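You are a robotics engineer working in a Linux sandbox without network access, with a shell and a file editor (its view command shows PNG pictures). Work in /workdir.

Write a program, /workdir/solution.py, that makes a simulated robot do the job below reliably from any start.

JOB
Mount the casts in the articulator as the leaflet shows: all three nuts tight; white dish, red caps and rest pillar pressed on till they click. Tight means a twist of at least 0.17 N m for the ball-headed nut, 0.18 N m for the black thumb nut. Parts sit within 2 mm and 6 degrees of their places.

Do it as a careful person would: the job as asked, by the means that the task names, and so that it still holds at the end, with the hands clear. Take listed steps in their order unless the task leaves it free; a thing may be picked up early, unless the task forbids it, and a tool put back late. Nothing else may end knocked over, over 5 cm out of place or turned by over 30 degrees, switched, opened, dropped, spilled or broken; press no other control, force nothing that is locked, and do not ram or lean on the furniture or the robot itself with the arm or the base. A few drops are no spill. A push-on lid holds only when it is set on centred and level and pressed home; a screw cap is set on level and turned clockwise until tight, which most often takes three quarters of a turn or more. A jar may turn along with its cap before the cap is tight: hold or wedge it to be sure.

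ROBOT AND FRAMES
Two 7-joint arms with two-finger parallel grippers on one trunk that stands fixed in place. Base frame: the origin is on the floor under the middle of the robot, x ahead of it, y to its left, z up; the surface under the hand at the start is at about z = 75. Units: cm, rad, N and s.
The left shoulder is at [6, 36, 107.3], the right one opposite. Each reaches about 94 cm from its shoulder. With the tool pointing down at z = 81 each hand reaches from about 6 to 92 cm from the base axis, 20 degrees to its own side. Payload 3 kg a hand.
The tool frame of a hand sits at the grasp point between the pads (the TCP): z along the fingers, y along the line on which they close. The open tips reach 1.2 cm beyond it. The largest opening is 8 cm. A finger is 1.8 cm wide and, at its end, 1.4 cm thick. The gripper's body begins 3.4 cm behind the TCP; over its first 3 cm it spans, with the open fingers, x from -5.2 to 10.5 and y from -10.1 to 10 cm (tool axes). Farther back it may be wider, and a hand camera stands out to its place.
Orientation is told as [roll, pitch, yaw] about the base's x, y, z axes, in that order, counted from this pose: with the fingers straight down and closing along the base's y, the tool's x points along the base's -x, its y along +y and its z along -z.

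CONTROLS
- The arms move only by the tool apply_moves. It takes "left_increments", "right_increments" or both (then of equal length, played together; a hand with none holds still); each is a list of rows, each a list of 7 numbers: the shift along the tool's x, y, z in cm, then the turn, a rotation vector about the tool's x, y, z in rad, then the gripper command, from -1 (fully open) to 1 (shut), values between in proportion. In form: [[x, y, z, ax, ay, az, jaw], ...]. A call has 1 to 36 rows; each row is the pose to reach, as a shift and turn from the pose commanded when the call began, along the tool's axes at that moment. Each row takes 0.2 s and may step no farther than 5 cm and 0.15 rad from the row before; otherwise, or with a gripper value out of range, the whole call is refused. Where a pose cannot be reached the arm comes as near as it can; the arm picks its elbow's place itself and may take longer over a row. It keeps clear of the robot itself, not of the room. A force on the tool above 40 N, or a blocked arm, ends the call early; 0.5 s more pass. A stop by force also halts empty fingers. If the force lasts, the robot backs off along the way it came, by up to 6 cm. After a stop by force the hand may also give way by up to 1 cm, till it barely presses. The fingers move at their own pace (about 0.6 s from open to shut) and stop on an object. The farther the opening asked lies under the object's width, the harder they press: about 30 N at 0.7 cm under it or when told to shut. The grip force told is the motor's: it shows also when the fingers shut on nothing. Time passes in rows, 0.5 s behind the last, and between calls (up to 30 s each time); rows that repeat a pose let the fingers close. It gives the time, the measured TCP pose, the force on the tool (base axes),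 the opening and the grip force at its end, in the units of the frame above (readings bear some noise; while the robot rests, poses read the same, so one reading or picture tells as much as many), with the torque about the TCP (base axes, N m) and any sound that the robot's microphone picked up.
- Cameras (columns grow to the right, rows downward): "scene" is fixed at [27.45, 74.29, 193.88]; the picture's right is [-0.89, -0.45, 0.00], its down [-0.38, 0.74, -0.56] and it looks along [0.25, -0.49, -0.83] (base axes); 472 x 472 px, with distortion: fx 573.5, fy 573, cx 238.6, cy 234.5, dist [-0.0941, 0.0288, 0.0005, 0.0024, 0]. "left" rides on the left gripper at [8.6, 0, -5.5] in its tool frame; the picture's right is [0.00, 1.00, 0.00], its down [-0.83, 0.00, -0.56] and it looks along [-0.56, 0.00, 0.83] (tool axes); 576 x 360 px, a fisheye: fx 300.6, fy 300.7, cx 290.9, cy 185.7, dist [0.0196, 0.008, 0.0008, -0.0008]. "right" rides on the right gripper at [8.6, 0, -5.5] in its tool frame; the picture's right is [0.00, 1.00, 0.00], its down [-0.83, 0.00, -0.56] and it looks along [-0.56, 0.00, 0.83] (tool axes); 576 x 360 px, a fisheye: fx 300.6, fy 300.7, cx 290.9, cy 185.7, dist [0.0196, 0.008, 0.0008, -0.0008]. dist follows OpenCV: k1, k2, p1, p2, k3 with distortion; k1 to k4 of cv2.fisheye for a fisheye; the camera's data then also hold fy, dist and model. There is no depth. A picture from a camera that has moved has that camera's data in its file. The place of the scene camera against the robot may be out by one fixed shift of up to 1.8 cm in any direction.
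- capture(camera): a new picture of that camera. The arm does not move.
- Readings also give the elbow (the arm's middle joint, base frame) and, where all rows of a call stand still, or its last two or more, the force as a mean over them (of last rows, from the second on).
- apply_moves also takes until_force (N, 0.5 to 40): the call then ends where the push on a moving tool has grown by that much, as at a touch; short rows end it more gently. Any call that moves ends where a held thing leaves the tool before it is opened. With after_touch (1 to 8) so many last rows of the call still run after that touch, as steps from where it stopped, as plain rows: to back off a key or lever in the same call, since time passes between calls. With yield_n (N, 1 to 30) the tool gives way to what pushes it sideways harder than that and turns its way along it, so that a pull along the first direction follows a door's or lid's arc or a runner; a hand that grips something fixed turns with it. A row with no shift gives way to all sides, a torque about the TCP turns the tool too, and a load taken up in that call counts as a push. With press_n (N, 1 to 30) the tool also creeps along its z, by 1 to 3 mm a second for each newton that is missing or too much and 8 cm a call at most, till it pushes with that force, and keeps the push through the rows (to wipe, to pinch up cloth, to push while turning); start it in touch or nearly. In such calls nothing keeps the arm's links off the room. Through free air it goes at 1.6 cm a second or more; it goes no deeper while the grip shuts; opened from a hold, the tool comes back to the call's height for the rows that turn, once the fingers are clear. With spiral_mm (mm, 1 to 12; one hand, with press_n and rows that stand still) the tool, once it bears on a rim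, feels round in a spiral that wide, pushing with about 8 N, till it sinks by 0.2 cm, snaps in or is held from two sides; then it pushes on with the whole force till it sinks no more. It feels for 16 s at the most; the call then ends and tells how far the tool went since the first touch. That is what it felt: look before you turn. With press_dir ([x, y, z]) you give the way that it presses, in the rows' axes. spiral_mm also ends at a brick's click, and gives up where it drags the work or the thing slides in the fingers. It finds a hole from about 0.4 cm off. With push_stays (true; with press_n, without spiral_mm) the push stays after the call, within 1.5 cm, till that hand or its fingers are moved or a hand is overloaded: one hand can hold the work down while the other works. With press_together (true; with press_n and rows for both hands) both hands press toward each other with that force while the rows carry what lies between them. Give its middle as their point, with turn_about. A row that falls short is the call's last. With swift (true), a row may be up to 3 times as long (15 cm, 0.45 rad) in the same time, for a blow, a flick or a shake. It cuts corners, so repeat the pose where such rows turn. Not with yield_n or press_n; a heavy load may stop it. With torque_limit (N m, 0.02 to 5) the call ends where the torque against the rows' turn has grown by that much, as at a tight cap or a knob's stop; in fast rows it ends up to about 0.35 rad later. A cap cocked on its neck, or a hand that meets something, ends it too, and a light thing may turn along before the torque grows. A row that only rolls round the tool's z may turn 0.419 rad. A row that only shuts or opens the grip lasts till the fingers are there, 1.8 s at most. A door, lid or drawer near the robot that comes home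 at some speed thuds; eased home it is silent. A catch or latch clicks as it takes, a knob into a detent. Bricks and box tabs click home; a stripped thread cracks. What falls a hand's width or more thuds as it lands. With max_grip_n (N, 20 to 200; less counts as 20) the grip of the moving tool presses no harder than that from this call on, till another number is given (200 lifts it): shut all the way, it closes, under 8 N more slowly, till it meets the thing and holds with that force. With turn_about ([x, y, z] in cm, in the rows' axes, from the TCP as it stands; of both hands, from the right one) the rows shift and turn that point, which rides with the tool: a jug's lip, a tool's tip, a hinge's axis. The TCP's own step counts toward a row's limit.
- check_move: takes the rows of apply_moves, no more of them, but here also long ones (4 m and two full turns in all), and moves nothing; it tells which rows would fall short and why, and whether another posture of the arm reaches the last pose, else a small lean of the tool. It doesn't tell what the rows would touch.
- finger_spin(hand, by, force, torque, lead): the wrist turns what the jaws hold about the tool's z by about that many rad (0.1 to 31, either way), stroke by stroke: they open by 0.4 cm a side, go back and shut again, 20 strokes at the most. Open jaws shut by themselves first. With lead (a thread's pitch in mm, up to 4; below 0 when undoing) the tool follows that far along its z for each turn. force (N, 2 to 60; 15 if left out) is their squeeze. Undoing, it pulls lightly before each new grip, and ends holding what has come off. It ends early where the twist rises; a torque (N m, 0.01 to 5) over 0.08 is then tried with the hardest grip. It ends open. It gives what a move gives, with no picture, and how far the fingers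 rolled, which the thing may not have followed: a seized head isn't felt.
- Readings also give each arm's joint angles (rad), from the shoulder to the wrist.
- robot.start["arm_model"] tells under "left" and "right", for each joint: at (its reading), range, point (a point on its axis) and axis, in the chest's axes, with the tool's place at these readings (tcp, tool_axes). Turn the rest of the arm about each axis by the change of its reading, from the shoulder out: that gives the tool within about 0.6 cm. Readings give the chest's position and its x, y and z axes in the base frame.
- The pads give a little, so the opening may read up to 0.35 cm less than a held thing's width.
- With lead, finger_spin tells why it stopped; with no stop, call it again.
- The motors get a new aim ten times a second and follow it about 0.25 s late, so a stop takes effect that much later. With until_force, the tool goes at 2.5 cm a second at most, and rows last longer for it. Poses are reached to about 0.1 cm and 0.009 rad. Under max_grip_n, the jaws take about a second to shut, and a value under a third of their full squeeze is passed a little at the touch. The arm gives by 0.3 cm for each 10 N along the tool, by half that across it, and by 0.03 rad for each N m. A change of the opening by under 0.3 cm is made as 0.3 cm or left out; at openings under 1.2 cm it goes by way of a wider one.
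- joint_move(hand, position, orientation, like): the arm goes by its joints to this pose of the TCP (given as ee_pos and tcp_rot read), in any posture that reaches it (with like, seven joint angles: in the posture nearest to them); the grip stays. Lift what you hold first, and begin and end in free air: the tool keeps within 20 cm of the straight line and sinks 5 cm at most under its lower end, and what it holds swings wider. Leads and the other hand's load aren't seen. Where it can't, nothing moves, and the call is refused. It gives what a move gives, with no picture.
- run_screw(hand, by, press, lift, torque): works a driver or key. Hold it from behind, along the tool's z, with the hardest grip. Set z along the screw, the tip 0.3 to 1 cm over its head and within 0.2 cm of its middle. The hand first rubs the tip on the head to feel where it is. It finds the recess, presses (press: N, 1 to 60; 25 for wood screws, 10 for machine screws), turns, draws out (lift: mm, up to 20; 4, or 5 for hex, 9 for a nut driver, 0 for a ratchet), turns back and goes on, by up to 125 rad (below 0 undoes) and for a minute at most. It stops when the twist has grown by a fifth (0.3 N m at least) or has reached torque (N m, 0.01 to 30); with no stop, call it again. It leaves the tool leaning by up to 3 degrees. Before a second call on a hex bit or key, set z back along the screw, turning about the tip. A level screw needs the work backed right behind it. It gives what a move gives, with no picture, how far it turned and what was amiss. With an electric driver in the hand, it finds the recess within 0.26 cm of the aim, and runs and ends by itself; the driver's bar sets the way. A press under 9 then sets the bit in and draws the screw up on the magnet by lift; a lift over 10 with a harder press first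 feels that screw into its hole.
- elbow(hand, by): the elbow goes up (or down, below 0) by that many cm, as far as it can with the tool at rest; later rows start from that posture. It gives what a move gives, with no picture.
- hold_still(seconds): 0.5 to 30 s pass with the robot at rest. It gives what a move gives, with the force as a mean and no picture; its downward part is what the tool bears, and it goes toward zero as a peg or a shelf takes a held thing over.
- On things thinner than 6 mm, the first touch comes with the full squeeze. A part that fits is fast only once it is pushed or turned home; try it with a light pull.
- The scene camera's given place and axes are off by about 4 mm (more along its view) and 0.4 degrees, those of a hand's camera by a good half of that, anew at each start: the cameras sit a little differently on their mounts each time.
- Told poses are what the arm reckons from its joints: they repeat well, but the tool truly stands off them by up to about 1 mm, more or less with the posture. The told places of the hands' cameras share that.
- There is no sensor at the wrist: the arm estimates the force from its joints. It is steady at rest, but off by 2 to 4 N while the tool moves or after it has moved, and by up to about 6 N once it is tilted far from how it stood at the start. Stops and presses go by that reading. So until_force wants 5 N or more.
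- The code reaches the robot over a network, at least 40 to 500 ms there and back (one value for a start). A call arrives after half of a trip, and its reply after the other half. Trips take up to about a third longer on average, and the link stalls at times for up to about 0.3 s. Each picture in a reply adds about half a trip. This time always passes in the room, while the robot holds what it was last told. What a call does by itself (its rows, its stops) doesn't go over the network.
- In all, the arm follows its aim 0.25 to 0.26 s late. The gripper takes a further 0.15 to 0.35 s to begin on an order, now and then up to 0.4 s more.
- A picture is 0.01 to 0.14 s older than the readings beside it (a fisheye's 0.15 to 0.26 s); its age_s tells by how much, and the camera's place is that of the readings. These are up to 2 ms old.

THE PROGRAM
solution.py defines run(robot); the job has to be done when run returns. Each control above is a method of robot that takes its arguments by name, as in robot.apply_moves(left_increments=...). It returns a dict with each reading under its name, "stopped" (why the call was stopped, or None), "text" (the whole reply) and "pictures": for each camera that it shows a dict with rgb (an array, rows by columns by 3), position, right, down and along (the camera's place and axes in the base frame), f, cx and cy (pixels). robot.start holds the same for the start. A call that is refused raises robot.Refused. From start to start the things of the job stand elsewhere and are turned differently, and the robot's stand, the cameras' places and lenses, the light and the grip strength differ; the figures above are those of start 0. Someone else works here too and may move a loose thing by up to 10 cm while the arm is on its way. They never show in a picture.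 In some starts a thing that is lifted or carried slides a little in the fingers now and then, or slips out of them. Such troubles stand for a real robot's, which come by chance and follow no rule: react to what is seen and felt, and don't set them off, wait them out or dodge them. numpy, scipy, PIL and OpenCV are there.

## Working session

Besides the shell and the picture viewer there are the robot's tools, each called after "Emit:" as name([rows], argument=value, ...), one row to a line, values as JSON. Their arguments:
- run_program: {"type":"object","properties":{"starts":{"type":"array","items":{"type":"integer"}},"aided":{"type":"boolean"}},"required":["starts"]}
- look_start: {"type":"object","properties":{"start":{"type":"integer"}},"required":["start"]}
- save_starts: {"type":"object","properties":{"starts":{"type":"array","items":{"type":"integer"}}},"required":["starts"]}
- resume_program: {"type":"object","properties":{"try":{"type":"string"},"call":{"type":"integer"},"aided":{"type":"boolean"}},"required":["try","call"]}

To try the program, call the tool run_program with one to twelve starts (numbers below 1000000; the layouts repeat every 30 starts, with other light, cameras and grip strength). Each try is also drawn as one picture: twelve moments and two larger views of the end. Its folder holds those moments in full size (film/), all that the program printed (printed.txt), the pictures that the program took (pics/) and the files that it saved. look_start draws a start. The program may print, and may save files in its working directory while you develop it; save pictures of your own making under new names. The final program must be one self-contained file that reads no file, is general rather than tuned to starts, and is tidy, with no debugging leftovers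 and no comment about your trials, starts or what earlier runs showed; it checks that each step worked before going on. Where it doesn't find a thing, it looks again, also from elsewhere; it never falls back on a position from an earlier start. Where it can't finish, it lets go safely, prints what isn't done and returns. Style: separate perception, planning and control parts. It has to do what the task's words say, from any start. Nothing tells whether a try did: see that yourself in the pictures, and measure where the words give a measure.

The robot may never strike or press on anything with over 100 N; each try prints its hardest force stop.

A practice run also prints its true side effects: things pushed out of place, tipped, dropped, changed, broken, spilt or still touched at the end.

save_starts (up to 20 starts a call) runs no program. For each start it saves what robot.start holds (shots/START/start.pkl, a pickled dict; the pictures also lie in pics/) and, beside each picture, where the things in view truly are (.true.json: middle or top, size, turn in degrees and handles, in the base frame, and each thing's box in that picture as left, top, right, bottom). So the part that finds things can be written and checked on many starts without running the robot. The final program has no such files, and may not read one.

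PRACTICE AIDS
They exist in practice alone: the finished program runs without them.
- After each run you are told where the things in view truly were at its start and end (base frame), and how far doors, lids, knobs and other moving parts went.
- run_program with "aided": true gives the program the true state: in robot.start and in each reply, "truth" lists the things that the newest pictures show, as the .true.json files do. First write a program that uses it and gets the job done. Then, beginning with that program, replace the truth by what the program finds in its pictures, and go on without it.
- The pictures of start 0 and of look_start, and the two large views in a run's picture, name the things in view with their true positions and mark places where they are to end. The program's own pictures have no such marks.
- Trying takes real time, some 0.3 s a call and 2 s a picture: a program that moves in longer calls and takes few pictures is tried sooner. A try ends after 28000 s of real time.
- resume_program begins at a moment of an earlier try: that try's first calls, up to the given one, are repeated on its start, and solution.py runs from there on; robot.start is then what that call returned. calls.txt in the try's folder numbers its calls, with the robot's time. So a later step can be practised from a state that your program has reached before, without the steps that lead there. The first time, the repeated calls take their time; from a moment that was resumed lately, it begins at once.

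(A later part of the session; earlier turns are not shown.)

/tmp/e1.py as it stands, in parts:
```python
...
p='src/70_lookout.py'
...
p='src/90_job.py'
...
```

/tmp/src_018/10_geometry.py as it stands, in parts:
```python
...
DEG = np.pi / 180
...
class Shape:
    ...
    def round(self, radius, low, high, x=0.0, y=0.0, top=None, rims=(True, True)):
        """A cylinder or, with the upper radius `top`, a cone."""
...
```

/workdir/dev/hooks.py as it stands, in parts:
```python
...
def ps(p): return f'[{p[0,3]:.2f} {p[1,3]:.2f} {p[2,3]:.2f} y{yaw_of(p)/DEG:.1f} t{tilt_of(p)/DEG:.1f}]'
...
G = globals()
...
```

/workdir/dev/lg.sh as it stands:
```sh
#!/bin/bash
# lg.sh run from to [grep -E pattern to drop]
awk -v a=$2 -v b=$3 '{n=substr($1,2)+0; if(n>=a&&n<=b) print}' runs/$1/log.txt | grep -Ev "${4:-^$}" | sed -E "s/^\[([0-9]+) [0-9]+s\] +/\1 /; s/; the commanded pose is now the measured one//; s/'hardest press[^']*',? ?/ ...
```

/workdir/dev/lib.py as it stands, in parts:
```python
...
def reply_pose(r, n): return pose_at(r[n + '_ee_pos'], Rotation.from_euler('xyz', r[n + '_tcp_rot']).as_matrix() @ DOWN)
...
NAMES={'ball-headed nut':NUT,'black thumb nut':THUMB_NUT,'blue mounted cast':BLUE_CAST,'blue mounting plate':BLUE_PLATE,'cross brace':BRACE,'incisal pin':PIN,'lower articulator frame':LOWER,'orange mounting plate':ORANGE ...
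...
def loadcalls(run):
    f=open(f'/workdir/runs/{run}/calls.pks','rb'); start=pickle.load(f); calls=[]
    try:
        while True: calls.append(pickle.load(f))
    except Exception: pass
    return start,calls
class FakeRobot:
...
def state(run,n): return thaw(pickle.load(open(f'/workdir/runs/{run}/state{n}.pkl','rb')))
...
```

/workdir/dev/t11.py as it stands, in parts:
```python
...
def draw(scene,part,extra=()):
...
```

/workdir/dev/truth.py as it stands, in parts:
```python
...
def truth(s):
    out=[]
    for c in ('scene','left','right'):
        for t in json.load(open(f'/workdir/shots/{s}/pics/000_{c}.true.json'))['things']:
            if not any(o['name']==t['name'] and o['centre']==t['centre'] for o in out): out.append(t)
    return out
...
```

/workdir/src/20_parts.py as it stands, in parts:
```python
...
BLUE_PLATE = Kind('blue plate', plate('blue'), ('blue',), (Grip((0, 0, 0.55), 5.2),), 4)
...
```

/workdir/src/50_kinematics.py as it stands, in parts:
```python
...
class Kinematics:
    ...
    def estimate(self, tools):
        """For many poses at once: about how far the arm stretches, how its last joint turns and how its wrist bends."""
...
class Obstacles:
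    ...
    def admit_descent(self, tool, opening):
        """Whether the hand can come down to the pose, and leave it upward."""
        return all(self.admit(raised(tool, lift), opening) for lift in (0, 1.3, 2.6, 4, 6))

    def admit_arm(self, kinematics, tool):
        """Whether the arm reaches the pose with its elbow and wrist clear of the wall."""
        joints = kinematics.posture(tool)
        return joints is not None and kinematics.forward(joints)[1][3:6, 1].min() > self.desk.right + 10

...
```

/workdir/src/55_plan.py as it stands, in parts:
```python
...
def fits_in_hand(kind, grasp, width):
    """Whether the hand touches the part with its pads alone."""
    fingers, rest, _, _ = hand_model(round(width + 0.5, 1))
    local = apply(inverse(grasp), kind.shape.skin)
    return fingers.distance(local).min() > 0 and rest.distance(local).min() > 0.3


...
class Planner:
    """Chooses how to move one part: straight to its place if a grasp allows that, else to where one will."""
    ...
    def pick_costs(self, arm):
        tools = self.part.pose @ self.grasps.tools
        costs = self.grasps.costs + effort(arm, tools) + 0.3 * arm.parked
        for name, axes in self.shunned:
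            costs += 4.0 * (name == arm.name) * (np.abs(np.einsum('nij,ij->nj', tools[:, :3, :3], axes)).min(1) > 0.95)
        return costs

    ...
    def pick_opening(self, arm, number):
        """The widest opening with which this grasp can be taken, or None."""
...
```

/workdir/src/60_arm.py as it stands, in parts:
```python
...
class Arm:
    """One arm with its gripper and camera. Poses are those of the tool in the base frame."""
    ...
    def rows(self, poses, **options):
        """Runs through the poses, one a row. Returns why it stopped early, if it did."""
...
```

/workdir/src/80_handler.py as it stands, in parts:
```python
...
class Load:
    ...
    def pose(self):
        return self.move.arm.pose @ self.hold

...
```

```bash
cd /workdir; cat dev/lib.py dev/hooks.py dev/t10.py dev/t11.py dev/build.sh; ls runs | tail -20; ls runs/020_start13
```

```text
"""loads the source parts into one namespace for offline work"""
import glob, pickle, sys
for _f in sorted(glob.glob('/workdir/src/*.py')): exec(compile(open(_f).read(), _f, 'exec'), globals())
def gam(im, g=0.7): return np.clip(255 * (np.clip(im, 0, 255) / 255.) ** g, 0, 255).astype(np.uint8)
def oldpics(run, err=None):
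    out = []; cams = {n: Camera(np.eye(4) if err is None else err[n]) for n in ('left', 'right')}
    for p in pickle.load(open(f'/workdir/runs/{run}/log.pkl', 'rb')):
        q = Picture(p, pose_at(p['tcp'], p['R']), p['width'], cams[p['hand']]); q.tag, q.hand, q.truth = p['tag'], p['hand'], p['truth']; out.append(q)
    return out
def overlay(pic, items, n=400, half=None, blockers=(), centre=None, mask=False):
    """crop around the first item with the models' edge points; items: [(shape, pose)]"""
    if centre is None: centre = apply(items[0][1], items[0][0].middle)
    half = half or items[0][0].radius * 1.15
    c = pic.project(centre); h = half * 300 / np.linalg.norm(centre - pic.eye); s = n / (2 * h)
    M = np.array([[s, 0, n / 2 - s * c[0]], [0, s, n / 2 - s * c[1]]])
    src = pic.rgb * (0.7 + 0.3 * pic.clear[..., None]) if mask else pic.rgb
    im = np.ascontiguousarray(gam(cv2.warpAffine(src, M, (n, n), flags=cv2.INTER_CUBIC))[..., ::-1])
    for k, (shape, pose) in enumerate(items):
        e = EdgeSearch(shape, pose, pic, 3, list(blockers) + items[:k] + items[k + 1:])
        if not e.count: continue
        q = e.match(pose, 1.8)[2]
        for uv, w in zip(e.pixels * s + M[:, 2], q):
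            cv2.circle(im, tuple(int(v) for v in np.round(uv * 8)), 9, (0, 255, 0) if w > 0.35 else (255, 0, 255), -1, cv2.LINE_AA, 3)
    return np.ascontiguousarray(im[::-1, ::-1])
def label(im, text): cv2.putText(im, str(text), (3, 14), 0, .45, (0, 0, 0), 3); cv2.putText(im, str(text), (3, 14), 0, .45, (0, 255, 255), 1); return im
def sheet(ims, cols, path='/workdir/view/a.png'):
    ims = list(ims)
    while len(ims) % cols: ims.append(np.zeros_like(ims[0]))
    cv2.imwrite(path, np.vstack([np.hstack(ims[i:i + cols]) for i in range(0, len(ims), cols)]))
def plane_view(pic, pose, z, half, res, step=1):
    import cam
    n = int(2 * half / res); X, Y = np.meshgrid((np.arange(n) + .5) * res - half, half - (np.arange(n) + .5) * res)
    im = pic.sample(pic.rgb, pic.project(apply(pose, np.stack([X, Y, 0 * X + z], -1))))
    return cam.grid(np.ascontiguousarray(gam(im)[..., ::-1]), -half, -half, res, step, True)
def side_view(pic, pose, half, res, zc):
    import cam
    d = apply(inverse(pose), pic.eye); ex = unit(np.cross(UP, d * [1, 1, 0]))
    n = int(2 * half / res); X, Y = np.meshgrid((np.arange(n) + .5) * res - half, zc + half - (np.arange(n) + .5) * res)
    im = pic.sample(pic.rgb, pic.project(apply(pose, X[..., None] * ex + Y[..., None] * UP)))
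    return cam.grid(np.ascontiguousarray(gam(im)[..., ::-1]), -half, -zc - half, res, .5, True)
def refine_dims(build, dims, sets, free=None, rounds=7, verbose=True, sig=0.15):
    """sets: list of dict(pose, pics, prior[, blockers]); refines dims and poses together"""
    free = list(dims) if free is None else free; d0 = dict(dims); dims = dict(dims); anchors = [s['pose'].copy() for s in sets]
    for it in range(rounds):
        spread = [4, 3, 2, 1.5, 1.2, 1, 1, 1, 1, 1][it]; shape = build(**dims); alts = [build(**{**dims, k: dims[k] + 1e-4}) for k in free]
        n = len(free); N = np.zeros((n + 6 * len(sets),) * 2); b = np.zeros(len(N)); N[:n, :n] = np.eye(n) / sig ** 2; b[:n] = -np.array([dims[k] - d0[k] for k in free]) / sig ** 2; sc = []
        for j, s in enumerate(sets):
            pose = s['pose']; pivot = apply(pose, shape.middle); sl = slice(n + 6 * j, n + 6 * j + 6); N[sl, sl] += s['prior']
            b[sl] -= s['prior'] @ np.concatenate([pose[:3, 3] - anchors[j][:3, 3], turn_of(pose[:3, :3] @ anchors[j][:3, :3].T)])
            for pic in s['pics']:
                e = EdgeSearch(shape, pose, pic, 6, s.get('blockers', ()), limit=5000)
                if not e.count: continue
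                P, miss, q = e.match(pose, spread); eye = apply(inverse(pose), pic.eye); J = np.zeros((e.count, len(N))); base = shape.edges_from(eye)[0]
                for k, a in enumerate(alts):
                    pts = a.edges_from(eye)[0]
                    if len(pts) == len(base): J[:, k] = (((pts - base)[e.index] / 1e-4) @ pose[:3, :3].T * e.gradient).sum(1)
                J[:, sl] = np.hstack([e.gradient, np.cross(P - pivot, e.gradient)]); W = J * (q / (0.6 * spread) ** 2)[:, None]; N += W.T @ J; b += W.T @ miss; sc.append(q.mean())
        x = np.linalg.solve(N, b)
        for k, v in zip(free, x): dims[k] += v
        for j, s in enumerate(sets):
            st = x[n + 6 * j:n + 6 * j + 6]; s['pose'] = shifted(turned_about(s['pose'], turn(st[3:]), apply(s['pose'], shape.middle)), st[:3])
    if verbose: print(build.__name__, {k: round(float(v), 3) for k, v in dims.items()}, np.round(np.mean(sc), 2))
    return dims
def reply_pose(r, n): return pose_at(r[n + '_ee_pos'], Rotation.from_euler('xyz', r[n + '_tcp_rot']).as_matrix() @ DOWN)
def runpics(run, err=None):
    start, calls = pickle.load(open(f'/workdir/runs/{run}/calls.pkl', 'rb')); out = []; last = start; cams = {n: Camera(np.eye(4) if err is None else err[n]) for n in ('left', 'right')}
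    for k, (name, kw, r) in enumerate(calls):
        if 'left_ee_pos' in r: last = r
        if name == 'capture' and kw['camera'] != 'scene':
            n = kw['camera']; q = Picture(r['pictures'][n], reply_pose(last, n), last[n + '_gripper_width'], cams[n]); q.hand, q.truth, q.call = n, r.get('truth'), k + 1; out.append(q)
    return start, out
def alltruth(pics):
    out = []
    for p in pics:
        for t in p.truth or []:
            if not any(o['name'] == t['name'] and np.linalg.norm(np.subtract(o['centre'], t['centre'])) < 1 for o in out): out.append(t)
    return out
NAMES={'ball-headed nut':NUT,'black thumb nut':THUMB_NUT,'blue mounted cast':BLUE_CAST,'blue mounting plate':BLUE_PLATE,'cross brace':BRACE,'incisal pin':PIN,'lower articulator frame':LOWER,'orange mounting plate':ORANGE_PLATE,'red joint cap':CAP,'red wax bite':WAX,'square post':POST,'upper articulator frame':UPPER,'white incisal dish':DISH,'yellow mounted cast':YELLOW_CAST}
def tkind(t): return NAMES.get(t['name'],PILLAR)
def tpose(t):
    k=tkind(t); R=about_z(t['yaw']*DEG); m=k.shape.middle*[0,1,0] if k is not WAX else np.zeros(3)
    return pose_at(np.array([*t['centre'][:2],t['foot_top_z'][0]])-R@m,R)
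def shotpics(s):
    import truth
    st=pickle.load(open(f'/workdir/shots/{s}/start.pkl','rb')); out=[]
    for n in('left','right'):
        p=Picture(st['pictures'][n],reply_pose(st,n),8.0,Camera()); p.hand=n; out.append(p)
    return st,out,truth.truth(s)
def showcalls(run,a,b):
    st,calls=pickle.load(open(f'/workdir/runs/{run}/calls.pkl','rb'))
    for k in range(a-1,min(b,len(calls))):
        name,kw,r=calls[k]
        if name=='capture': print(k+1,'capture',kw['camera']); continue
        n='left' if 'left_increments' in kw or kw.get('hand')=='left' else 'right'; rows=kw.get(n+'_increments')
        print(k+1,n[0],len(rows) if rows else name,np.round(rows[-1],2).tolist() if rows else '',{a:(np.round(b,2).tolist() if not isinstance(b,str) else b) for a,b in kw.items() if 'incr' not in a},'->',r[n+'_ee_pos'],r[n+'_tcp_rot'],r[n+'_force'],r[n+'_gripper_width'],(r['stopped'] or '')[:60])
def loadcalls(run):
    f=open(f'/workdir/runs/{run}/calls.pks','rb'); start=pickle.load(f); calls=[]
    try:
        while True: calls.append(pickle.load(f))
    except Exception: pass
    return start,calls
class FakeRobot:
    def __init__(s,start): s.start=start
def ps(p): return f'[{p[0,3]:.2f} {p[1,3]:.2f} {p[2,3]:.2f} y{yaw_of(p)/DEG:.1f} t{tilt_of(p)/DEG:.1f}]'
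KINDS={k.name:k for k in [LOWER]+[s.kind for s in LEAFLET]}
def freeze_scene(s):
    pp=lambda L:[(p.kind.name,p.pose,p.rating) for p in L]; d=s.desk
    return dict(desk=(d.front,d.right,d.left,d.mats,d.leaflet,d.rough),frame=s.frame.pose,loose=pp(s.loose),mounted=pp(s.mounted),holders=s.holders)
def thaw(S):
    pp=lambda L:[Part(KINDS[n],p,r) for n,p,r in L]
    return Scene(Desk(*S['desk']),Part(LOWER,S['frame'],.5),pp(S['loose']),pp(S['mounted']),S['holders'],S['frame'])
def calllist(run,a,b,joints=False):
    st,calls=loadcalls(run)
    for k,name,kw,r in calls:
        if not a<=k<=b or name=='capture': continue
        n='left' if 'left_increments' in kw or kw.get('hand')=='left' else 'right'; rows=kw.get(n+'_increments')
        print(k,n[0],len(rows) if rows else name,f"t{r['t']:.0f}",np.round(r[n+'_ee_pos'],1).tolist(),np.round(np.array(r[n+'_tcp_rot'])/DEG).astype(int).tolist(),*([np.round(r[n+'_joint angles'],1).tolist(),np.round(r[n+'_elbow']).astype(int).tolist()] if joints else [r[n+'_force'],r[n+'_gripper_width']]),(r['stopped'] or '')[11:60])
def jointsel(run,n):
    st,calls=loadcalls(run); return [(k,r) for k,name,kw,r in calls if n+'_increments' in kw or kw.get('hand')==n]
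def pics(run,calibrated=True):
    """{call number: Picture} of a recorded run, with the cameras as last saved"""
    st,calls=loadcalls(run); cams={n:Camera() for n in('left','right')}; out={}; last=st
    S=sorted(glob.glob(f'/workdir/runs/{run}/state*.pkl'))
    if S and calibrated:
        for n,c in zip(cams,pickle.load(open(S[0],'rb'))['cams']): cams[n].mount_error,cams[n].table_tone=c[:2]
    for k,name,kw,r in calls:
        if 'left_ee_pos' in r: last=r
        if name=='capture':
            n=kw['camera']; q=Picture(r['pictures'][n],reply_pose(last,n),last[n+'_gripper_width'],cams[n]); q.hand,q.truth,q.call=n,r.get('truth'),k; out[k]=q
    return out
def state(run,n): return thaw(pickle.load(open(f'/workdir/runs/{run}/state{n}.pkl','rb')))
def crop(pic,centre,half,n=300): return overlay(pic,[],n,half,centre=np.array(centre,float))
def inspections(run):
    """(kind, pose, [pictures]) for every recheck in a run's log, refitted"""
    import re
    P=pics(run); out=[]; kind=None
    for l in open(f'/workdir/runs/{run}/log.txt'):
        m=re.match(r'\[(\d+) \d+s\] +find (.*?) [\d.]+s ([\d.]+) \[(\S+) (\S+) (\S+) y(\S+) t(\S+)\] mid (\[.*?\])',l)
        if m: kind=KINDS[m[2]]; last=m
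        m=re.match(r'\[(\d+) \d+s\] +recheck ([\d.]+) (\[.*?\]) \[(\S+) (\S+) (\S+) y(\S+) t(\S+)\]',l) or re.match(r'\[(\d+) \d+s\] !! SETBACK.*has moved',l)
        if m:
            k=int(m[1]); g=[float(v) for v in (m.groups()[3:] if m.lastindex>1 else last.groups()[3:8])]
            if g[4]<4: out.append((kind,pose_at(g[:3],about_z(g[3]*DEG)),[P[j] for j in sorted(P) if j<=k][-3:]))
    return out

# ---- development hooks: logging and checkpoints
import os, functools
KINDS = {k.name: k for k in [LOWER] + [s.kind for s in LEAFLET]}
TRUE = {'ball-headed nut':NUT,'black thumb nut':THUMB_NUT,'blue mounted cast':BLUE_CAST,'blue mounting plate':BLUE_PLATE,'cross brace':BRACE,'incisal pin':PIN,'lower articulator frame':LOWER,'orange mounting plate':ORANGE_PLATE,'red joint cap':CAP,'red wax bite':WAX,'square post':POST,'upper articulator frame':UPPER,'white incisal dish':DISH,'yellow mounted cast':YELLOW_CAST}
JOB = PRESS = None
def ps(p): return f'[{p[0,3]:.2f} {p[1,3]:.2f} {p[2,3]:.2f} y{yaw_of(p)/DEG:.1f} t{tilt_of(p)/DEG:.1f}]'
def dp(a, b): return f'{np.round(a[:3,3]-b[:3,3],2).tolist()} {np.round(turn_of(a[:3,:3]@b[:3,:3].T)/DEG,1).tolist()}'
def after(owner, name):
    def deco(note):
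        old = owner[name] if isinstance(owner, dict) else getattr(owner, name)
        @functools.wraps(old)
        def new(*a, **k):
            t = time.time(); r = old(*a, **k); note(r, time.time() - t, *a, **k); return r
        owner.__setitem__(name, new) if isinstance(owner, dict) else setattr(owner, name, new)
    return deco
def truth_near(kind, point, r=3):
    for _, _, reply in JOB.arms[0].robot.calls[::-1]:
        if reply.get('truth'):
            return [(t['centre'], t['yaw'], t['tilt']) for t in reply['truth'] if TRUE.get(t['name'], PILLAR) is kind and np.linalg.norm(np.subtract(t['centre'], point)) < r]
    return ''
def held():
    h = JOB.handler
    return ps(inverse(h.scene.frame.pose) @ h.load.pose) if h and h.load else ''
G = globals()
@after(G, 'find_scene')
def _(r, t, pictures): log('scene', f'{t:.0f}s', r and (round(r.desk.front), round(r.desk.right)), r and ' | '.join(f'{p.kind.name[:8]} {p.rating:.2f} {p.middle[0]:.0f},{p.middle[1]:.0f}' + (f' t{tilt_of(p.pose)/DEG:.0f}' if tilt_of(p.pose) > .1 else '') for p in r.others()))
@after(G, 'choose_site')
def _(r, t, arms, scene): log('site', f'{t:.0f}s', ps(scene.frame.pose), '->', ps(r))
@after(G, 'part_in_the_way')
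def _(r, t, arms, scene): log('in the way', f'{t:.0f}s', r and r.kind.name)
@after(Finder, 'find')
def _(r, t, self, kind, expected=None, thorough=False):
    if JOB and JOB.scene: log('  find', kind.name, f'{t:.1f}s', r and f'{r.rating:.2f} {ps(r.pose)} mid {r.middle.round(2).tolist()}', r and expected is not None and np.linalg.norm(r.middle - apply(expected, kind.shape.middle)), r and truth_near(kind, r.middle))
def _plan(r, t, self, *a, **k):
    if r is None: return log('  plan none', f'{t:.1f}s')
    a, b = self.part.pose @ r.grasp, r.target @ r.grasp
    log('  plan', f'{t:.1f}s', r.arm.name, 'direct' if r.settled is None else f'stop {ps(r.target)}->{ps(r.settled)}', 'open', float(r.opening), 'at', r.grasp[:3, 3], 'lean', np.arccos(-a[2, 2]) / DEG, np.arccos(-b[2, 2]) / DEG, 'yaw', yaw_of(a[:3, :3] @ DOWN.T) / DEG, yaw_of(b[:3, :3] @ DOWN.T) / DEG)
after(Planner, 'direct')(_plan); after(Planner, 'stopover')(_plan)
@after(G, 'shove_for')
def _(r, t, *a): log('  shove', f'{t:.1f}s', r and (r.arm.name, ps(r.start), ps(r.end)))
@after(Lookout, 'recheck')
def _(r, t, self, arm, part, pictures): log('  recheck', part.rating, part.middle, ps(part.pose))
@after(Handler, 'pick')
def _(r, t, self, part, move, pictures): log('  picked', move.arm.opening, move.arm._reading('finger_force'), 'hold-plan', dp(self.load.hold, inverse(move.grasp)))
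@after(G, 'fit_held')
def _(r, t, kind, hold, picture):
    new = inverse(picture.tool) @ r.pose; m = pose_at(kind.shape.middle); log('  held', f'{r.score:.2f} g{r.growth*100:.1f}', dp(new @ m, hold @ m), truth_near(kind, (r.pose @ m)[:3, 3]), (r.pose @ m)[:3, 3])
@after(G, 'fit_articulator')
def _(r, t, scene, pictures, guess):
    if guess is scene.frame.pose: log('  frame', f'{r.score:.2f} seen {r.seen:.2f}', dp(r.pose, guess), ps(r.pose))
@after(G, 'fit_seat')
def _(r, t, scene, seat, pictures): log('  seat', f'{r.score:.2f} n{r.count}', ps(inverse(scene.frame.pose) @ r.pose))
@after(G, 'fit_mounted')
def _(r, t, scene, step, place, pictures):
    kind = step.kind; tr = truth_near(kind, apply(scene.frame.pose @ r.pose, kind.shape.middle)); log('  mounted', f'{r.score:.2f} n{r.count} g{r.growth*100:.1f}', ps(r.pose), 'meant', ps(place), [(apply(inverse(scene.frame.pose), c).round(2).tolist(), y, ti) for c, y, ti in tr])
@after(Arm, 'hover')
def _(r, t, self, goal): log('  hover', dp(self.pose, goal), self._reading('force'))
@after(Arm, 'lower')
def _(r, t, self, goal, **k): log('  lower', r, dp(self.pose, goal), held(), self._reading('force'))
@after(Arm, 'press')
def _(r, t, self, force, poses=None, **k): log('  press', force, list(k), r, held(), f'{self.pose[2,3]:.2f}', self._reading('force'), self._reading('moment'), [l for l in self.reply['text'].split('\n') if not l.startswith(('left', 'right', 'chest', 't:', 'truth', 'stopped'))])
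@after(Arm, 'call')
def _(r, t, self, control, **k):
    if control != 'apply_moves': log('  ' + control, r['stopped'], r.get('fingers rolled'), ps(inverse(JOB.scene.frame.pose) @ self.pose @ pose_at([0, 0, 0], DOWN)) if JOB.scene else '', self.opening, self._reading('force'))
    elif r['stopped'] and not {'until_force', 'press_n'} & set(k): log('  STOP', r['stopped'], ps(self.pose))
    if r.get('heard'): log('  HEARD', r['heard'])
    global PRESS
    p = r.get('hardest press of base, trunk or arm so far')
    if p and p != PRESS: PRESS = p; log('  ARMPRESS', p, self.name, ps(self.pose), self._reading('elbow'))
@after(Lookout, 'calibrate')
def _(r, t, self, arm): log('calibrated', arm.name, arm.camera.mount_error[:3, 3], turn_of(arm.camera.mount_error) / DEG)
_free = Job.free_hands
def free_hands(self):
    e = __import__('sys').exc_info()[1]; log('!! SETBACK' if e else 'end', repr(e)); _free(self)
Job.free_hands = free_hands
def freeze(job):
    pp = lambda L: [(p.kind.name, p.pose, p.rating) for p in L]; s = job.scene; d = s.desk
    return dict(start={**job.arms[0].robot.start}, cams=[(a.camera.mount_error, a.camera.table_tone, a.jaw, a.parked) for a in job.arms], desk=(d.front, d.right, d.left, d.mats, d.leaflet, d.rough), frame=s.frame.pose, loose=pp(s.loose), mounted=pp(s.mounted), holders=s.holders, count=Recorder.count)
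def thaw(S):
    pp = lambda L: [Part(KINDS[n], p, r) for n, p, r in L]
    return Scene(Desk(*S['desk']), Part(LOWER, S['frame'], .5), pp(S['loose']), pp(S['mounted']), S['holders'], S['frame'])
OPT = dict(l.split(None, 1) for l in open('/workdir/dev/options.txt').read().splitlines() if l.strip())
_carry = Handler.carry
DROPS = eval(OPT.get('drop', '{}'))
def carry(self, tool):
    name, arm = self.load.part.kind.name, self.load.move.arm
    if DROPS.get(name) and DROPS[name].pop(0):
        rng = np.random.default_rng(int(abs(arm.pose[0, 3]) * 1000)); share = rng.uniform(0.2, 0.65)
        mid = shifted(arm.pose, share * (tool - arm.pose)[:3, 3] * [1, 1, 0] + UP); obs = obstacles_of(self.scene, self.load.part)
        while not obs.admit(mid, arm.opening, 1.0, self.load.body): mid = shifted(mid, UP)
        arm.travel(mid, obs, self.load.body)
        if self.load.part.kind.slender: arm.go([mid @ pose_at([0, 0, 0], about_y(-0.3))], rest=1)
        arm.set_jaws(self.load.move.width + 1.5); arm.set_jaws(0); log('  INJECTED drop', name, ps(mid))
    _carry(self, tool)
Handler.carry = carry
def work(self):
    global JOB; JOB = self
    if 'resume' in OPT:
        S = RESUMED; Recorder.count = S['count']; self.scene = self.lookout.scene = thaw(S); self.handler = Handler(self.lookout); self.fastener = Fastener(self.scene)
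        for a, c in zip(self.arms, S['cams']): a.call('hold_still', seconds=.5); a.camera.mount_error, a.camera.table_tone, a.jaw, a.parked = c
    else:
        self.persist(self.start); self.persist(self.set_up)
    exec(OPT.get('exec', ''), globals())
    while len(self.scene.mounted) < int(OPT.get('stop', 17)):
        n = len(self.scene.mounted); pickle.dump(freeze(self), open(f'state{n}.pkl', 'wb')); log(f'== {n}', LEAFLET[n].kind.name, 't', self.arms[0].robot.now)
        if str(n) in OPT.get('skip', '').split(): self.scene.mounted.append(Part(LEAFLET[n].kind, pose_at(LEAFLET[n].place))); continue
        self.persist(self.mount, LEAFLET[n])
    pickle.dump(freeze(self), open(f'state{len(self.scene.mounted)}.pkl', 'wb')); log('== 17 plumb t', self.arms[0].robot.now)
    if len(self.scene.mounted) == 17: self.persist(self.plumb_pin)
    log('== finished', 't', self.arms[0].robot.now)
Job.work = work
_run = run
def run(robot):
    global RESUMED
    RESUMED = pickle.load(open(OPT['resume'], 'rb')) if 'resume' in OPT else None
    DROPS.update(eval(OPT.get('dropmap', '{}')).get(tuple(robot.start['left_ee_pos']), {})); log('drops', DROPS)
    _run(Recorder(robot, RESUMED and RESUMED['start']))
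from lib import *
import time
def chain(arms,scene,part,step):
    out=[]; t0=time.time()
    stops=0
    for _ in range(7):
        m=Planner(arms,scene,part).toward(scene.frame.pose@scene.place_of(step),step.twist>0,stops)
        if not m:
            b=part_that_blocks(arms,scene,part,lambda p:p.toward(scene.frame.pose@scene.place_of(step),step.twist>0,stops))
            if b:
                m=Planner(arms,scene,b).stopover(); out.append(f'clear {b.kind.name} {m and m.settled[:2,3].round()}')
                if not m: break
                b.pose=m.settled; continue
            s=shove_for(arms,scene,part)
            if not s: out.append('NONE'); break
            d=(s.end-s.start)[:3,3]; out.append(f'shove {s.arm.name[0]} {d[:2].round()} lean {np.arccos(-s.start[2,2])/DEG:.0f}'); part.pose=shifted(part.pose,d-.6*unit(d)); continue
        a,b=part.pose@m.grasp,m.target@m.grasp
        out.append(f"{m.arm.name[0]} {np.arccos(-a[2,2])/DEG*np.sign(a[2,0]):.0f}/{np.arccos(-b[2,2])/DEG*np.sign(b[2,0]):.0f} z{m.grasp[2,3]:.1f}"+('' if m.settled is None else f' t{tilt_of(m.settled)/DEG:.0f}@{m.target[0,3]:.0f},{m.target[1,3]:.0f}')+(' NOVIEW' if len(viewpoints(m.arm,scene,part,a))<2 else ''))
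        if m.settled is None: break
        part.pose=steadied(part.kind,m.settled); stops+=1
    return ' | '.join(out)+f' {time.time()-t0:.0f}s'
if __name__=='__main__':
    rng=np.random.default_rng(1)
    for run,n,kind in(('018_start45',2,POST),('018_start42',1,POST),('018_start42',12,PIN),('018_start60',12,PIN)):
        st,_=loadcalls(run); arms=[Arm(FakeRobot(st),h) for h in('left','right')]
        for trial in range(6):
            scene=state(run,n); part=[p for p in scene.loose if p.kind is kind][0]; obs=obstacles_of(scene,part); home=part.middle
            while True:
                place=home+rng.uniform(.1,1)*(scene.frame.middle-home)+rng.normal(0,4,3); yaw=rng.uniform(0,6.3)
                if run=='018_start45' and trial==0: place,yaw=np.array([71.05,-7.1,0]),210*DEG
                part.pose=steadied(kind,pose_at([*place[:2],scene.desk.level(place)],about_z(yaw))@kind.rests[1])
                if obs.admit_part(kind.shape,shifted(part.pose,.1*UP),0.0) or (run=='018_start45' and trial==0): break
            print(run,kind.name,place[:2].round(),round(yaw/DEG),'d%.0f'%np.linalg.norm((place-scene.frame.middle)[:2]),chain(arms,scene,part,LEAFLET[n]))
from lib import *
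def draw(scene,part,extra=()):
    im=np.full((900,1100,3),255,np.uint8); T=lambda p:np.stack([550-8*np.asarray(p)[...,1],900-8*(np.asarray(p)[...,0]-5)],-1).astype(np.int32)
    for m in scene.desk.mats: cv2.fillConvexPoly(im,T(m),(200,235,200))
    cv2.polylines(im,[cv2.convexHull(T(scene.desk.leaflet_body))],True,(0,0,0))
    cv2.polylines(im,[T([[120,scene.desk.right],[scene.desk.front,scene.desk.right],[scene.desk.front,scene.desk.left],[120,scene.desk.left]])],False,(0,0,0))
    for p in T(free_spots(scene,part)[0]): cv2.circle(im,tuple(map(int,p)),2,(255,150,0),-1)
    for p in scene.others():
        for b in p.kind.shape.bodies: cv2.fillConvexPoly(im,cv2.convexHull(T(apply(p.pose,b))),(0,0,255) if p is part else (90,90,90))
    return im[100:750]
if __name__=='__main__':
  ims=[]
  for run,n,kind,place,yaw in(('018_start45',2,POST,(71.05,-7.1),210),('018_start60',12,PIN,(69,-12),219)):
    st,_=loadcalls(run); arms=[Arm(FakeRobot(st),h) for h in('left','right')]
    scene=state(run,n); part=[p for p in scene.loose if p.kind is kind][0]; step=LEAFLET[n]; goal=scene.frame.pose@scene.place_of(step)
    part.pose=steadied(kind,pose_at([*np.add(place,[0,-5*(kind is POST)]),75],about_z(yaw*DEG))@kind.rests[1])
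    pl=Planner(arms,scene,part); on=pl.slanted_costs(goal); print({a.name:round(c,1) for a,c in on.items()}); m=pl.stopover(on); part.pose=steadied(kind,m.settled)
    pl=Planner(arms,scene,part); G=pl.grasps; print(ps(part.pose),'axis',part.pose[:3,2].round(2))
    for arm in arms:
        c=pl.pick_costs(arm); ks=np.flatnonzero((G.tools[:,2,2]<-.55)&np.isfinite(c)); ok=[k for k in ks if pl.pick_opening(arm,k)]
        print(arm.name,len(ks),len(ok),[(round(c[k],1),round(G.pitches[k]/DEG),G.tools[k][2,3].round(1)) for k in sorted(ok,key=lambda k:c[k])[:5]])
    ims.append(draw(scene,part))
  cv2.imwrite('/workdir/view/a.png',cv2.resize(np.vstack(ims),None,fx=.7,fy=.7,interpolation=cv2.INTER_AREA))
#!/bin/bash
# build.sh [dev files...]: concatenates src/*.py and the given dev files into solution.py
cd /workdir; cat src/*.py "$@" > solution.py; python3 -m py_compile solution.py && wc -l solution.py
017_start1
017_start22
017_start24
017_start35
018_start42
018_start45
018_start60
018_start65
019_start2
019_start4
019_start6
019_start7
020_start10
020_start11
020_start13
020_start14
020_start16
020_start17
020_start8
020_start9
calls.pks
calls.txt
film
film.png
log.txt
pics
printed.txt
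solution.py
state0.pkl
state1.pkl
state2.pkl
state3.pkl
state4.pkl
state5.pkl
state6.pkl
```

```bash
cd /workdir; W=220 dev/lg.sh 020_start13 236 256 'hover|frame 0|calibrated|  seat|joint_move|lower False' | head -40; grep -m1 'scene' runs/020_start13/log.txt | cut -c1-900
cat > dev/t15.py <<'E'
from t10 import *
from t11 import draw
run='020_start13'; st,_=loadcalls(run); arms=[Arm(FakeRobot(st),h) for h in('left','right')]
scene=state(run,6); part=[p for p in scene.loose if p.kind is BLUE_PLATE][0]; print(ps(part.pose), arms[0].kinematics.shoulder, scene.desk.front, scene.desk.left, scene.desk.right)
pl=Planner(arms,scene,part); G=pl.grasps; arm=arms[0]
tools=part.pose@G.tools; stretch=arm.kinematics.estimate(tools)[0]; c=pl.pick_costs(arm)
print(np.isfinite(c).sum(), np.sort(c)[:5])
for k in np.argsort(c)[:12]:
    t=tools[k]; w=G.widths[k]
    print(round(c[k],1), round(G.pitches[k]/DEG), round(G.bearings[k]/DEG), t[:3,3].round(2), round(stretch[k],1), pl.obstacles.admit_descent(t,w+.7), pl.obstacles.admit_arm(arm.kinematics,t), fits_in_hand(part.kind,G.tools[k],w), pl.pick_opening(arm,k))
cv2.imwrite('/workdir/view/a.png',draw(scene,part))
E
cd dev; python3 t15.py
```

```text
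236 mounted 0.71 n146 g0.6 [4.66 5.55 9.48 y-150 t0.3] meant [4.63 5.61 9.38 y-150 t0] [([4.75,5.64,10.85],161,0)]
236 == 6 blue plate t 699.0
236 plan none 0.0s
236 plan 0.1s left stop [53.25 25.19 76.14 y75 t7.5]->[53.25 25.30 75.80 y75 t0] open 7 at [-0.29,-0.08,1.55] lean 45 37.5 yaw -173.95 -90.0
241 find blue plate 0.5s 0.62 [94.05 39.40 75.00 y2.8 t0.1] mid [94.05,39.4,75.81] 0.38 [([94,39.4,75.8],-89,0)]
241 plan none 0.0s
241 plan none 0.1s
241 plan none 0.0s
241 plan none 0.0s
241 plan none 0.1s
241 plan none 0.0s
247 find blue plate 0.4s 0.61 [94.05 39.38 75.12 y-2 t2.8] mid [94.03,39.42,75.93] 0.12 [([94,39.4,75.8],-89,0)]
247 plan none 0.0s
247 plan none 0.1s
247 plan none 0.0s
247 plan none 0.0s
247 plan none 0.1s
247 plan none 0.0s
247 plan none 0.0s
247 plan none 0.1s
247 plan none 0.0s
247 plan none 0.0s
247 plan none 0.1s
247 plan none 0.0s
247 plan none 0.0s
247 plan none 0.1s
247 plan none 0.0s
247 plan none 0.0s
247 plan none 0.1s
247 plan none 0.0s
247 plan none 0.0s
247 plan none 0.1s
247 plan none 0.0s
247 plan none 0.0s
247 plan none 0.1s
247 plan none 0.0s
247 shove 0.3s None
247 !! SETBACK Setback('the hands had no room to move the blue plate')
247 plan none 0.0s
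247 plan none 0.1s
[27 102s] scene 47s (44, -55) lower fr 0.52 70,7 | upper fr 0.58 73,-11 t7 | blue cas 0.56 50,44 | yellow c 0.72 67,33 | orange p 0.76 64,22 | blue pla 0.64 94,39 | wax bite 0.66 66,50 t7 | post 0.65 77,42 | post 0.62 77,36 | brace 0.58 76,28 | pin 0.57 77,-30 | thumb nu 0.49 51,-27 | ball-hea 0.56 67,-42 | ball-hea 0.42 80,-26 | white di 0.51 87,-32 | rest pil 0.46 56,-34 t90 | red cap 0.74 75,-22 | red cap 0.69 60,-34
[93.81 39.29 75.28 y-9.0 t0.0] [  5.9856  36.0024 107.3   ] 44.250000000000064 67.99999999999858 -54.70000000000026
4 [ 9.40603029 10.329411   12.69152738 14.48385413         inf]
9.4 45 105 [93.53 39.26 76.54] 70.1 False True True None
10.3 45 105 [93.51 39.26 76.83] 70.0 True True True 7.0
12.7 52 120 [93.41 39.13 76.79] 70.0 False True True None
14.5 52 105 [93.39 39.24 76.79] 70.0 False True True None
inf 172 240 [94.29 38.9  74.98] 97.9 False False True None
inf 172 255 [94.37 39.04 74.98] 98.4 False False True None
inf 172 270 [94.42 39.19 74.98] 98.7 False False True None
inf 172 285 [94.42 39.35 74.98] 98.8 False False True None
inf 172 300 [94.39 39.51 74.98] 98.6 False False True None
inf 172 315 [94.31 39.65 74.98] 98.2 False False True None
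inf 172 330 [94.2  39.77 74.98] 97.6 False False True None
inf 172 345 [94.06 39.85 74.98] 96.8 False False True None
```

```bash
cd /workdir/dev; cat truth.py; cat > t16.py <<'E'
from lib import *
import truth
for s in range(30):
    T=truth.truth(s); rows=[]
    for t in T:
        if t['name'] in NAMES or 'pillar' in t['name']:
            c=np.array(t['centre']); d=min(np.hypot(c[0]-6,c[1]-y) for y in(36,-36)); rows.append((round(d,1),t['name'][:14],c[:2].round().tolist()))
    print(s,len(rows),sorted(rows)[::-1][:3])
E
python3 t16.py; cat ../runs/020_start13/printed.txt | tail -30 | cut -c1-250
```

```text
import json, numpy as np
def truth(s):
    out=[]
    for c in ('scene','left','right'):
        for t in json.load(open(f'/workdir/shots/{s}/pics/000_{c}.true.json'))['things']:
            if not any(o['name']==t['name'] and o['centre']==t['centre'] for o in out): out.append(t)
    return out
if __name__=='__main__':
    names={}
    for s in range(30):
        for t in truth(s): names.setdefault(t['name'],[]).append((s,t))
    for n,l in names.items():
        print(n,len(l),{tuple(t['size']) for s,t in l}, {k for s,t in l for k in t})
        print('   ',' | '.join(f"{s}:{t['centre'][0]:.0f},{t['centre'][1]:.0f},{t['foot_top_z'][0]} y{t['yaw']:.0f}"+(f" t{t['tilt']}" if t['tilt'] else '') for s,t in l))
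0 16 [(np.float64(81.6), 'red joint cap', [87.0, -30.0]), (np.float64(77.5), 'cross brace', [83.0, 27.0]), (np.float64(76.7), 'incisal pin', [82.0, -30.0])]
1 16 [(np.float64(70.6), 'blue mounting ', [75.0, 21.0]), (np.float64(57.4), 'cross brace', [55.0, 7.0]), (np.float64(53.8), 'square post', [55.0, 15.0])]
2 16 [(np.float64(84.0), 'blue mounted c', [90.0, 39.0]), (np.float64(73.8), 'red joint cap', [75.0, -11.0]), (np.float64(70.1), 'blue mounting ', [74.0, 52.0])]
3 16 [(np.float64(83.9), 'blue mounting ', [90.0, 39.0]), (np.float64(77.2), 'ball-headed nu', [83.0, -30.0]), (np.float64(66.9), 'square post', [72.0, 43.0])]
4 16 [(np.float64(87.8), 'blue mounted c', [93.0, 47.0]), (np.float64(76.9), 'cross brace', [82.0, 28.0]), (np.float64(76.8), 'square post', [82.0, 43.0])]
5 16 [(np.float64(67.0), 'red joint cap', [70.0, -16.0]), (np.float64(63.6), 'upper articula', [69.0, -27.0]), (np.float64(62.1), 'ball-headed nu', [67.0, -47.0])]
6 16 [(np.float64(84.6), 'red wax bite', [91.0, 39.0]), (np.float64(76.4), 'incisal pin', [82.0, -28.0]), (np.float64(74.8), 'square post', [80.0, 47.0])]
7 16 [(np.float64(86.2), 'red wax bite', [92.0, 42.0]), (np.float64(78.5), 'white incisal ', [84.0, -37.0]), (np.float64(76.7), 'incisal pin', [82.0, -30.0])]
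8 16 [(np.float64(87.9), 'ball-headed nu', [94.0, -37.0]), (np.float64(74.0), 'black thumb nu', [80.0, -31.0]), (np.float64(73.6), 'cross brace', [78.0, 18.0])]
9 16 [(np.float64(78.1), 'upper articula', [84.0, -39.0]), (np.float64(67.9), 'lower articula', [65.0, -3.0]), (np.float64(67.1), 'cross brace', [71.0, 18.0])]
10 16 [(np.float64(80.6), 'blue mounting ', [86.0, 42.0]), (np.float64(67.2), 'square post', [72.0, 47.0]), (np.float64(67.0), 'ball-headed nu', [72.0, -24.0])]
11 16 [(np.float64(69.4), 'blue mounting ', [75.0, 44.0]), (np.float64(65.4), 'lower articula', [61.0, -1.0]), (np.float64(62.9), 'cross brace', [66.0, 18.0])]
12 16 [(np.float64(78.5), 'blue mounting ', [84.0, 42.0]), (np.float64(71.7), 'red joint cap', [78.0, -34.0]), (np.float64(62.8), 'lower articula', [62.0, 8.0])]
13 16 [(np.float64(88.1), 'blue mounting ', [94.0, 39.0]), (np.float64(81.0), 'white incisal ', [87.0, -32.0]), (np.float64(74.5), 'ball-headed nu', [80.0, -26.0])]
14 16 [(np.float64(84.2), 'ball-headed nu', [84.0, -6.0]), (np.float64(74.3), 'ball-headed nu', [79.0, -21.0]), (np.float64(73.0), 'cross brace', [77.0, 21.0])]
15 16 [(np.float64(83.5), 'black thumb nu', [82.0, 1.0]), (np.float64(75.3), 'white incisal ', [81.0, -34.0]), (np.float64(72.6), 'cross brace', [77.0, 19.0])]
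16 16 [(np.float64(67.0), 'blue mounting ', [73.0, 32.0]), (np.float64(57.2), 'lower articula', [52.0, -2.0]), (np.float64(55.4), 'black thumb nu', [56.0, -12.0])]
17 16 [(np.float64(73.9), 'lower articula', [72.0, -3.0]), (np.float64(73.5), 'cross brace', [77.0, 17.0]), (np.float64(71.6), 'square post', [77.0, 25.0])]
18 16 [(np.float64(82.6), 'upper articula', [88.0, -26.0]), (np.float64(72.7), 'square post', [78.0, 42.0]), (np.float64(72.0), 'square post', [78.0, 36.0])]
19 16 [(np.float64(82.3), 'red joint cap', [88.0, -38.0]), (np.float64(74.1), 'cross brace', [78.0, 18.0]), (np.float64(73.2), 'square post', [78.0, 26.0])]
20 16 [(np.float64(86.6), 'ball-headed nu', [93.0, -37.0]), (np.float64(81.8), 'blue mounting ', [88.0, 35.0]), (np.float64(73.6), 'cross brace', [78.0, 18.0])]
21 16 [(np.float64(82.9), 'blue mounting ', [89.0, 29.0]), (np.float64(73.9), 'cross brace', [76.0, 13.0]), (np.float64(72.7), 'red joint cap', [79.0, -37.0])]
22 16 [(np.float64(76.5), 'ball-headed nu', [82.0, -27.0]), (np.float64(63.5), 'red joint cap', [66.0, -15.0]), (np.float64(58.1), 'lower articula', [54.0, 4.0])]
23 16 [(np.float64(61.8), 'upper articula', [68.0, -41.0]), (np.float64(57.3), 'red joint cap', [60.0, -16.0]), (np.float64(54.6), 'lower articula', [50.0, -3.0])]
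24 16 [(np.float64(65.4), 'blue mounting ', [71.0, 38.0]), (np.float64(56.8), 'lower articula', [52.0, -2.0]), (np.float64(52.2), 'cross brace', [56.0, 20.0])]
25 16 [(np.float64(80.8), 'blue mounting ', [86.0, 50.0]), (np.float64(71.6), 'incisal pin', [77.0, -30.0]), (np.float64(70.7), 'lower articula', [71.0, 8.0])]
26 16 [(np.float64(75.6), 'orange mountin', [82.0, 34.0]), (np.float64(63.3), 'upper articula', [66.0, -16.0]), (np.float64(62.8), 'lower articula', [62.0, 7.0])]
27 16 [(np.float64(82.0), 'orange mountin', [87.0, 49.0]), (np.float64(77.3), 'blue mounting ', [83.0, 38.0]), (np.float64(72.6), 'cross brace', [78.0, 24.0])]
28 16 [(np.float64(74.5), 'lower articula', [73.0, 3.0]), (np.float64(72.4), 'incisal pin', [78.0, -35.0]), (np.float64(72.1), 'ball-headed nu', [78.0, -28.0])]
29 16 [(np.float64(79.1), 'cross brace', [83.0, 18.0]), (np.float64(77.4), 'square post', [83.0, 26.0]), (np.float64(76.8), 'square post', [83.0, 33.0])]
Trying again: the hands had no room to move the blue plate.
Trying again: the hands had no room to move the blue plate.
Trying again: the hands had no room to move the blue plate.
Trying again: the hands had no room to move the blue plate.
Trying again: the hands had no room to move the blue plate.
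Trying again: the hands had no room to move the blue plate.
Trying again: the hands had no room to move the blue plate.
Trying again: the hands had no room to move the blue plate.
Stopped: the hands had no room to move the blue plate. Not done: blue plate, yellow cast, wax bite, blue cast, orange plate, upper frame, pin, thumb nut, red cap, red cap, rest pillar.
```

```bash
cd /workdir; cat > dev/t17.py <<'E'
from lib import *
import os
rows=[]
for run in sorted(os.listdir('/workdir/runs')):
    if run[:3] not in('018','019','020'): continue
    try: st,calls=loadcalls(run)
    except Exception: continue
    arms={h:Arm(FakeRobot(st),h) for h in('left','right')}
    for k,name,kw,r in calls:
        for n in arms:
            if n+'_increments' in kw:
                q=r[n+'_joint angles']; s=arms[n].kinematics.estimate(reply_pose(r,n))[0]
                if s>69.5: rows.append((round(float(s),1),run,k,n,q[3],(r['stopped'] or '')[:50]))
for r in sorted(rows)[::-1][:25]: print(r)
print(arms['left'].kinematics.limits)
E
cd dev; python3 t17.py
```

```text
(71.9, '018_start45', 52, 'left', 0.468, '')
(71.9, '018_start45', 51, 'left', 0.468, '')
(71.9, '018_start45', 50, 'left', 0.464, '')
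(70.3, '020_start13', 65, 'right', 0.867, '')
(70.1, '020_start13', 66, 'right', 0.888, '')
(70.1, '020_start13', 64, 'right', 0.901, '')
(70.0, '020_start13', 63, 'right', 0.913, '')
(70.0, '019_start4', 348, 'left', 0.874, '')
(70.0, '019_start4', 347, 'left', 0.874, '')
(70.0, '019_start4', 215, 'right', 0.929, '')
(70.0, '018_start60', 504, 'right', 0.916, '')
(70.0, '018_start60', 503, 'right', 0.916, '')
(70.0, '018_start45', 44, 'left', 0.925, '')
(69.9, '020_start13', 67, 'right', 0.923, '')
(69.9, '020_start13', 61, 'right', 0.916, '')
(69.9, '019_start4', 218, 'right', 0.946, '')
(69.9, '019_start4', 217, 'right', 0.942, 'stopped in row 6 (right hand): the force on the to')
(69.9, '019_start4', 216, 'right', 0.939, '')
(69.9, '018_start60', 502, 'right', 0.934, '')
(69.8, '019_start4', 222, 'right', 0.951, '')
(69.8, '019_start4', 221, 'right', 0.958, '')
(69.8, '019_start4', 211, 'right', 0.951, '')
(69.7, '019_start4', 349, 'left', 0.916, '')
(69.7, '019_start4', 231, 'right', 0.967, '')
(69.7, '019_start4', 228, 'right', 0.962, '')
[[-2.86234  2.86234]
 [-1.72788  1.72788]
 [-2.86234  2.86234]
 [ 0.10472  3.03687]
 [-2.86234  2.86234]
 [-0.57596  3.12414]
 [-3.64774  2.07694]]
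```

```bash
cd /workdir; cat dev/recorder.py; cat src/35_desk.py | sed -n 1,75p
```

```text
import pickle, time
_log = open('log.txt', 'a')
_t0 = time.time()
def log(*a):
    print(f'[{Recorder.count} {time.time() - _t0:.0f}s]', *[np.round(x, 2).tolist() if isinstance(x, (np.ndarray, np.floating)) else round(x, 2) if isinstance(x, float) else x for x in a], file=_log, flush=True)

class Recorder:
    """Development only: keeps every call and reply."""
    count = 0
    def __init__(self, robot, start=None):
        self._robot, self.start, self.Refused, self.calls, self.now = robot, start or robot.start, robot.Refused, [], 0
        self._file = open('calls.pks', 'wb'); pickle.dump(self.start, self._file)
    def __getattr__(self, name):
        if name.startswith('__'): raise AttributeError(name)
        def call(**kw):
            r = getattr(self._robot, name)(**kw)
            Recorder.count += 1; self.now = r.get('t', self.now)
            self.calls = self.calls[-30:] + [(name, kw, r)]
            pickle.dump((Recorder.count, name, kw, r), self._file); self._file.flush()
            return r
        return call


# =============================================================================
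# Perception: the desk
# =============================================================================

TABLE_Z, MAT_Z = 75.0, 75.8
LEAFLET_WIDTH = 42.4


class PlanView:
    """Pictures laid onto one level and averaged. Rows run along x, columns along y."""

    CELL = 0.3

    def __init__(self, pictures, z, low=(15.0, -82.0), high=(106.0, 76.0)):
        self.x, self.y = np.arange(low[0], high[0], self.CELL), np.arange(low[1], high[1], self.CELL)
        grid = np.stack(np.meshgrid(self.x, self.y, [z], indexing='ij'), -1)[:, :, 0]
        self.pictures = pictures
        self.pixels = [picture.project(grid).astype(np.float32) for picture in pictures]
        self.weights = [(30 / np.linalg.norm(grid - picture.eye, axis=-1)).astype(np.float32) ** 4 for picture in pictures]

    def share(self, colours, masks=None):
        """How much of each cell has one of the colours, and whether it is seen at all."""
        total = weight = 0
        for k, picture in enumerate(self.pictures):
            counts = self.weights[k] * picture.sample(picture.clear if masks is None else masks[k], self.pixels[k])
            total, weight = total + counts * picture.sample(picture.share(colours), self.pixels[k]), weight + counts
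        return total / (weight + 1e-6), weight > 1e-3

    def place(self, row, column):
        return np.stack([self.x[0] + self.CELL * np.asarray(row), self.y[0] + self.CELL * np.asarray(column)], -1)

    def stencil(self, outlines, margin=0.0):
        """The union of convex outlines, widened by the margin, as a kernel whose middle is the origin."""
        fine = self.CELL / 3
        half = 3 * int(np.abs(np.vstack(outlines)).max() / self.CELL + 6) + 1
        mask = np.zeros((2 * half + 1,) * 2, np.uint8)
        for outline in outlines:
            cv2.fillConvexPoly(mask, cv2.convexHull(np.round(outline[:, ::-1] / fine + half).astype(np.int32)), 1)
        mask = cv2.distanceTransform(1 - mask, cv2.DIST_L2, 3) * fine <= margin
        return cv2.resize(mask.astype(np.float32), (len(mask) // 3,) * 2, interpolation=cv2.INTER_AREA)

    @staticmethod
    def mean_under(image, seen, kernel, least=0.6):
        """The mean of the seen cells under the kernel, for each place of its middle."""
        total, count = (cv2.filter2D(np.float32(layer), -1, kernel, borderType=cv2.BORDER_CONSTANT)
                        for layer in (image * seen, seen))
        return total / np.maximum(count, least * kernel.sum())


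def learn_table_tone(pictures):
    """Sets one camera's white balance by the bare table that surrounds the green mats."""
    tones = []
    for picture in pictures:
        tone = tone_of(picture.smooth)
        green = (tone[..., 0] < -0.2) & (tone[..., 1] < -0.12) & (picture.clear > 0)
        away = ndimage.distance_transform_edt(~ndimage.binary_opening(green, iterations=6))
        if green.sum() > 3000:
            tones.append(tone[(away > 6) & (away < 20) & (picture.clear > 0) & ~green])
    if tones:
        pictures[0].camera.table_tone = np.median(np.vstack(tones), 0)


def last_step_down(profile, span=6):
    """The index at which a profile that begins high falls for good."""
    padded = np.concatenate([profile, np.zeros(4 * span)])
    ahead = np.convolve(padded, np.ones(4 * span) / (4 * span), 'valid')
    falls = np.flatnonzero((profile < 0.5) & (ahead[:len(profile)] < 0.3))
    return falls[0] if len(falls) else len(profile) - 1


@dataclass
class Desk:
    """The table's edges, its mats and the leaflet."""
```

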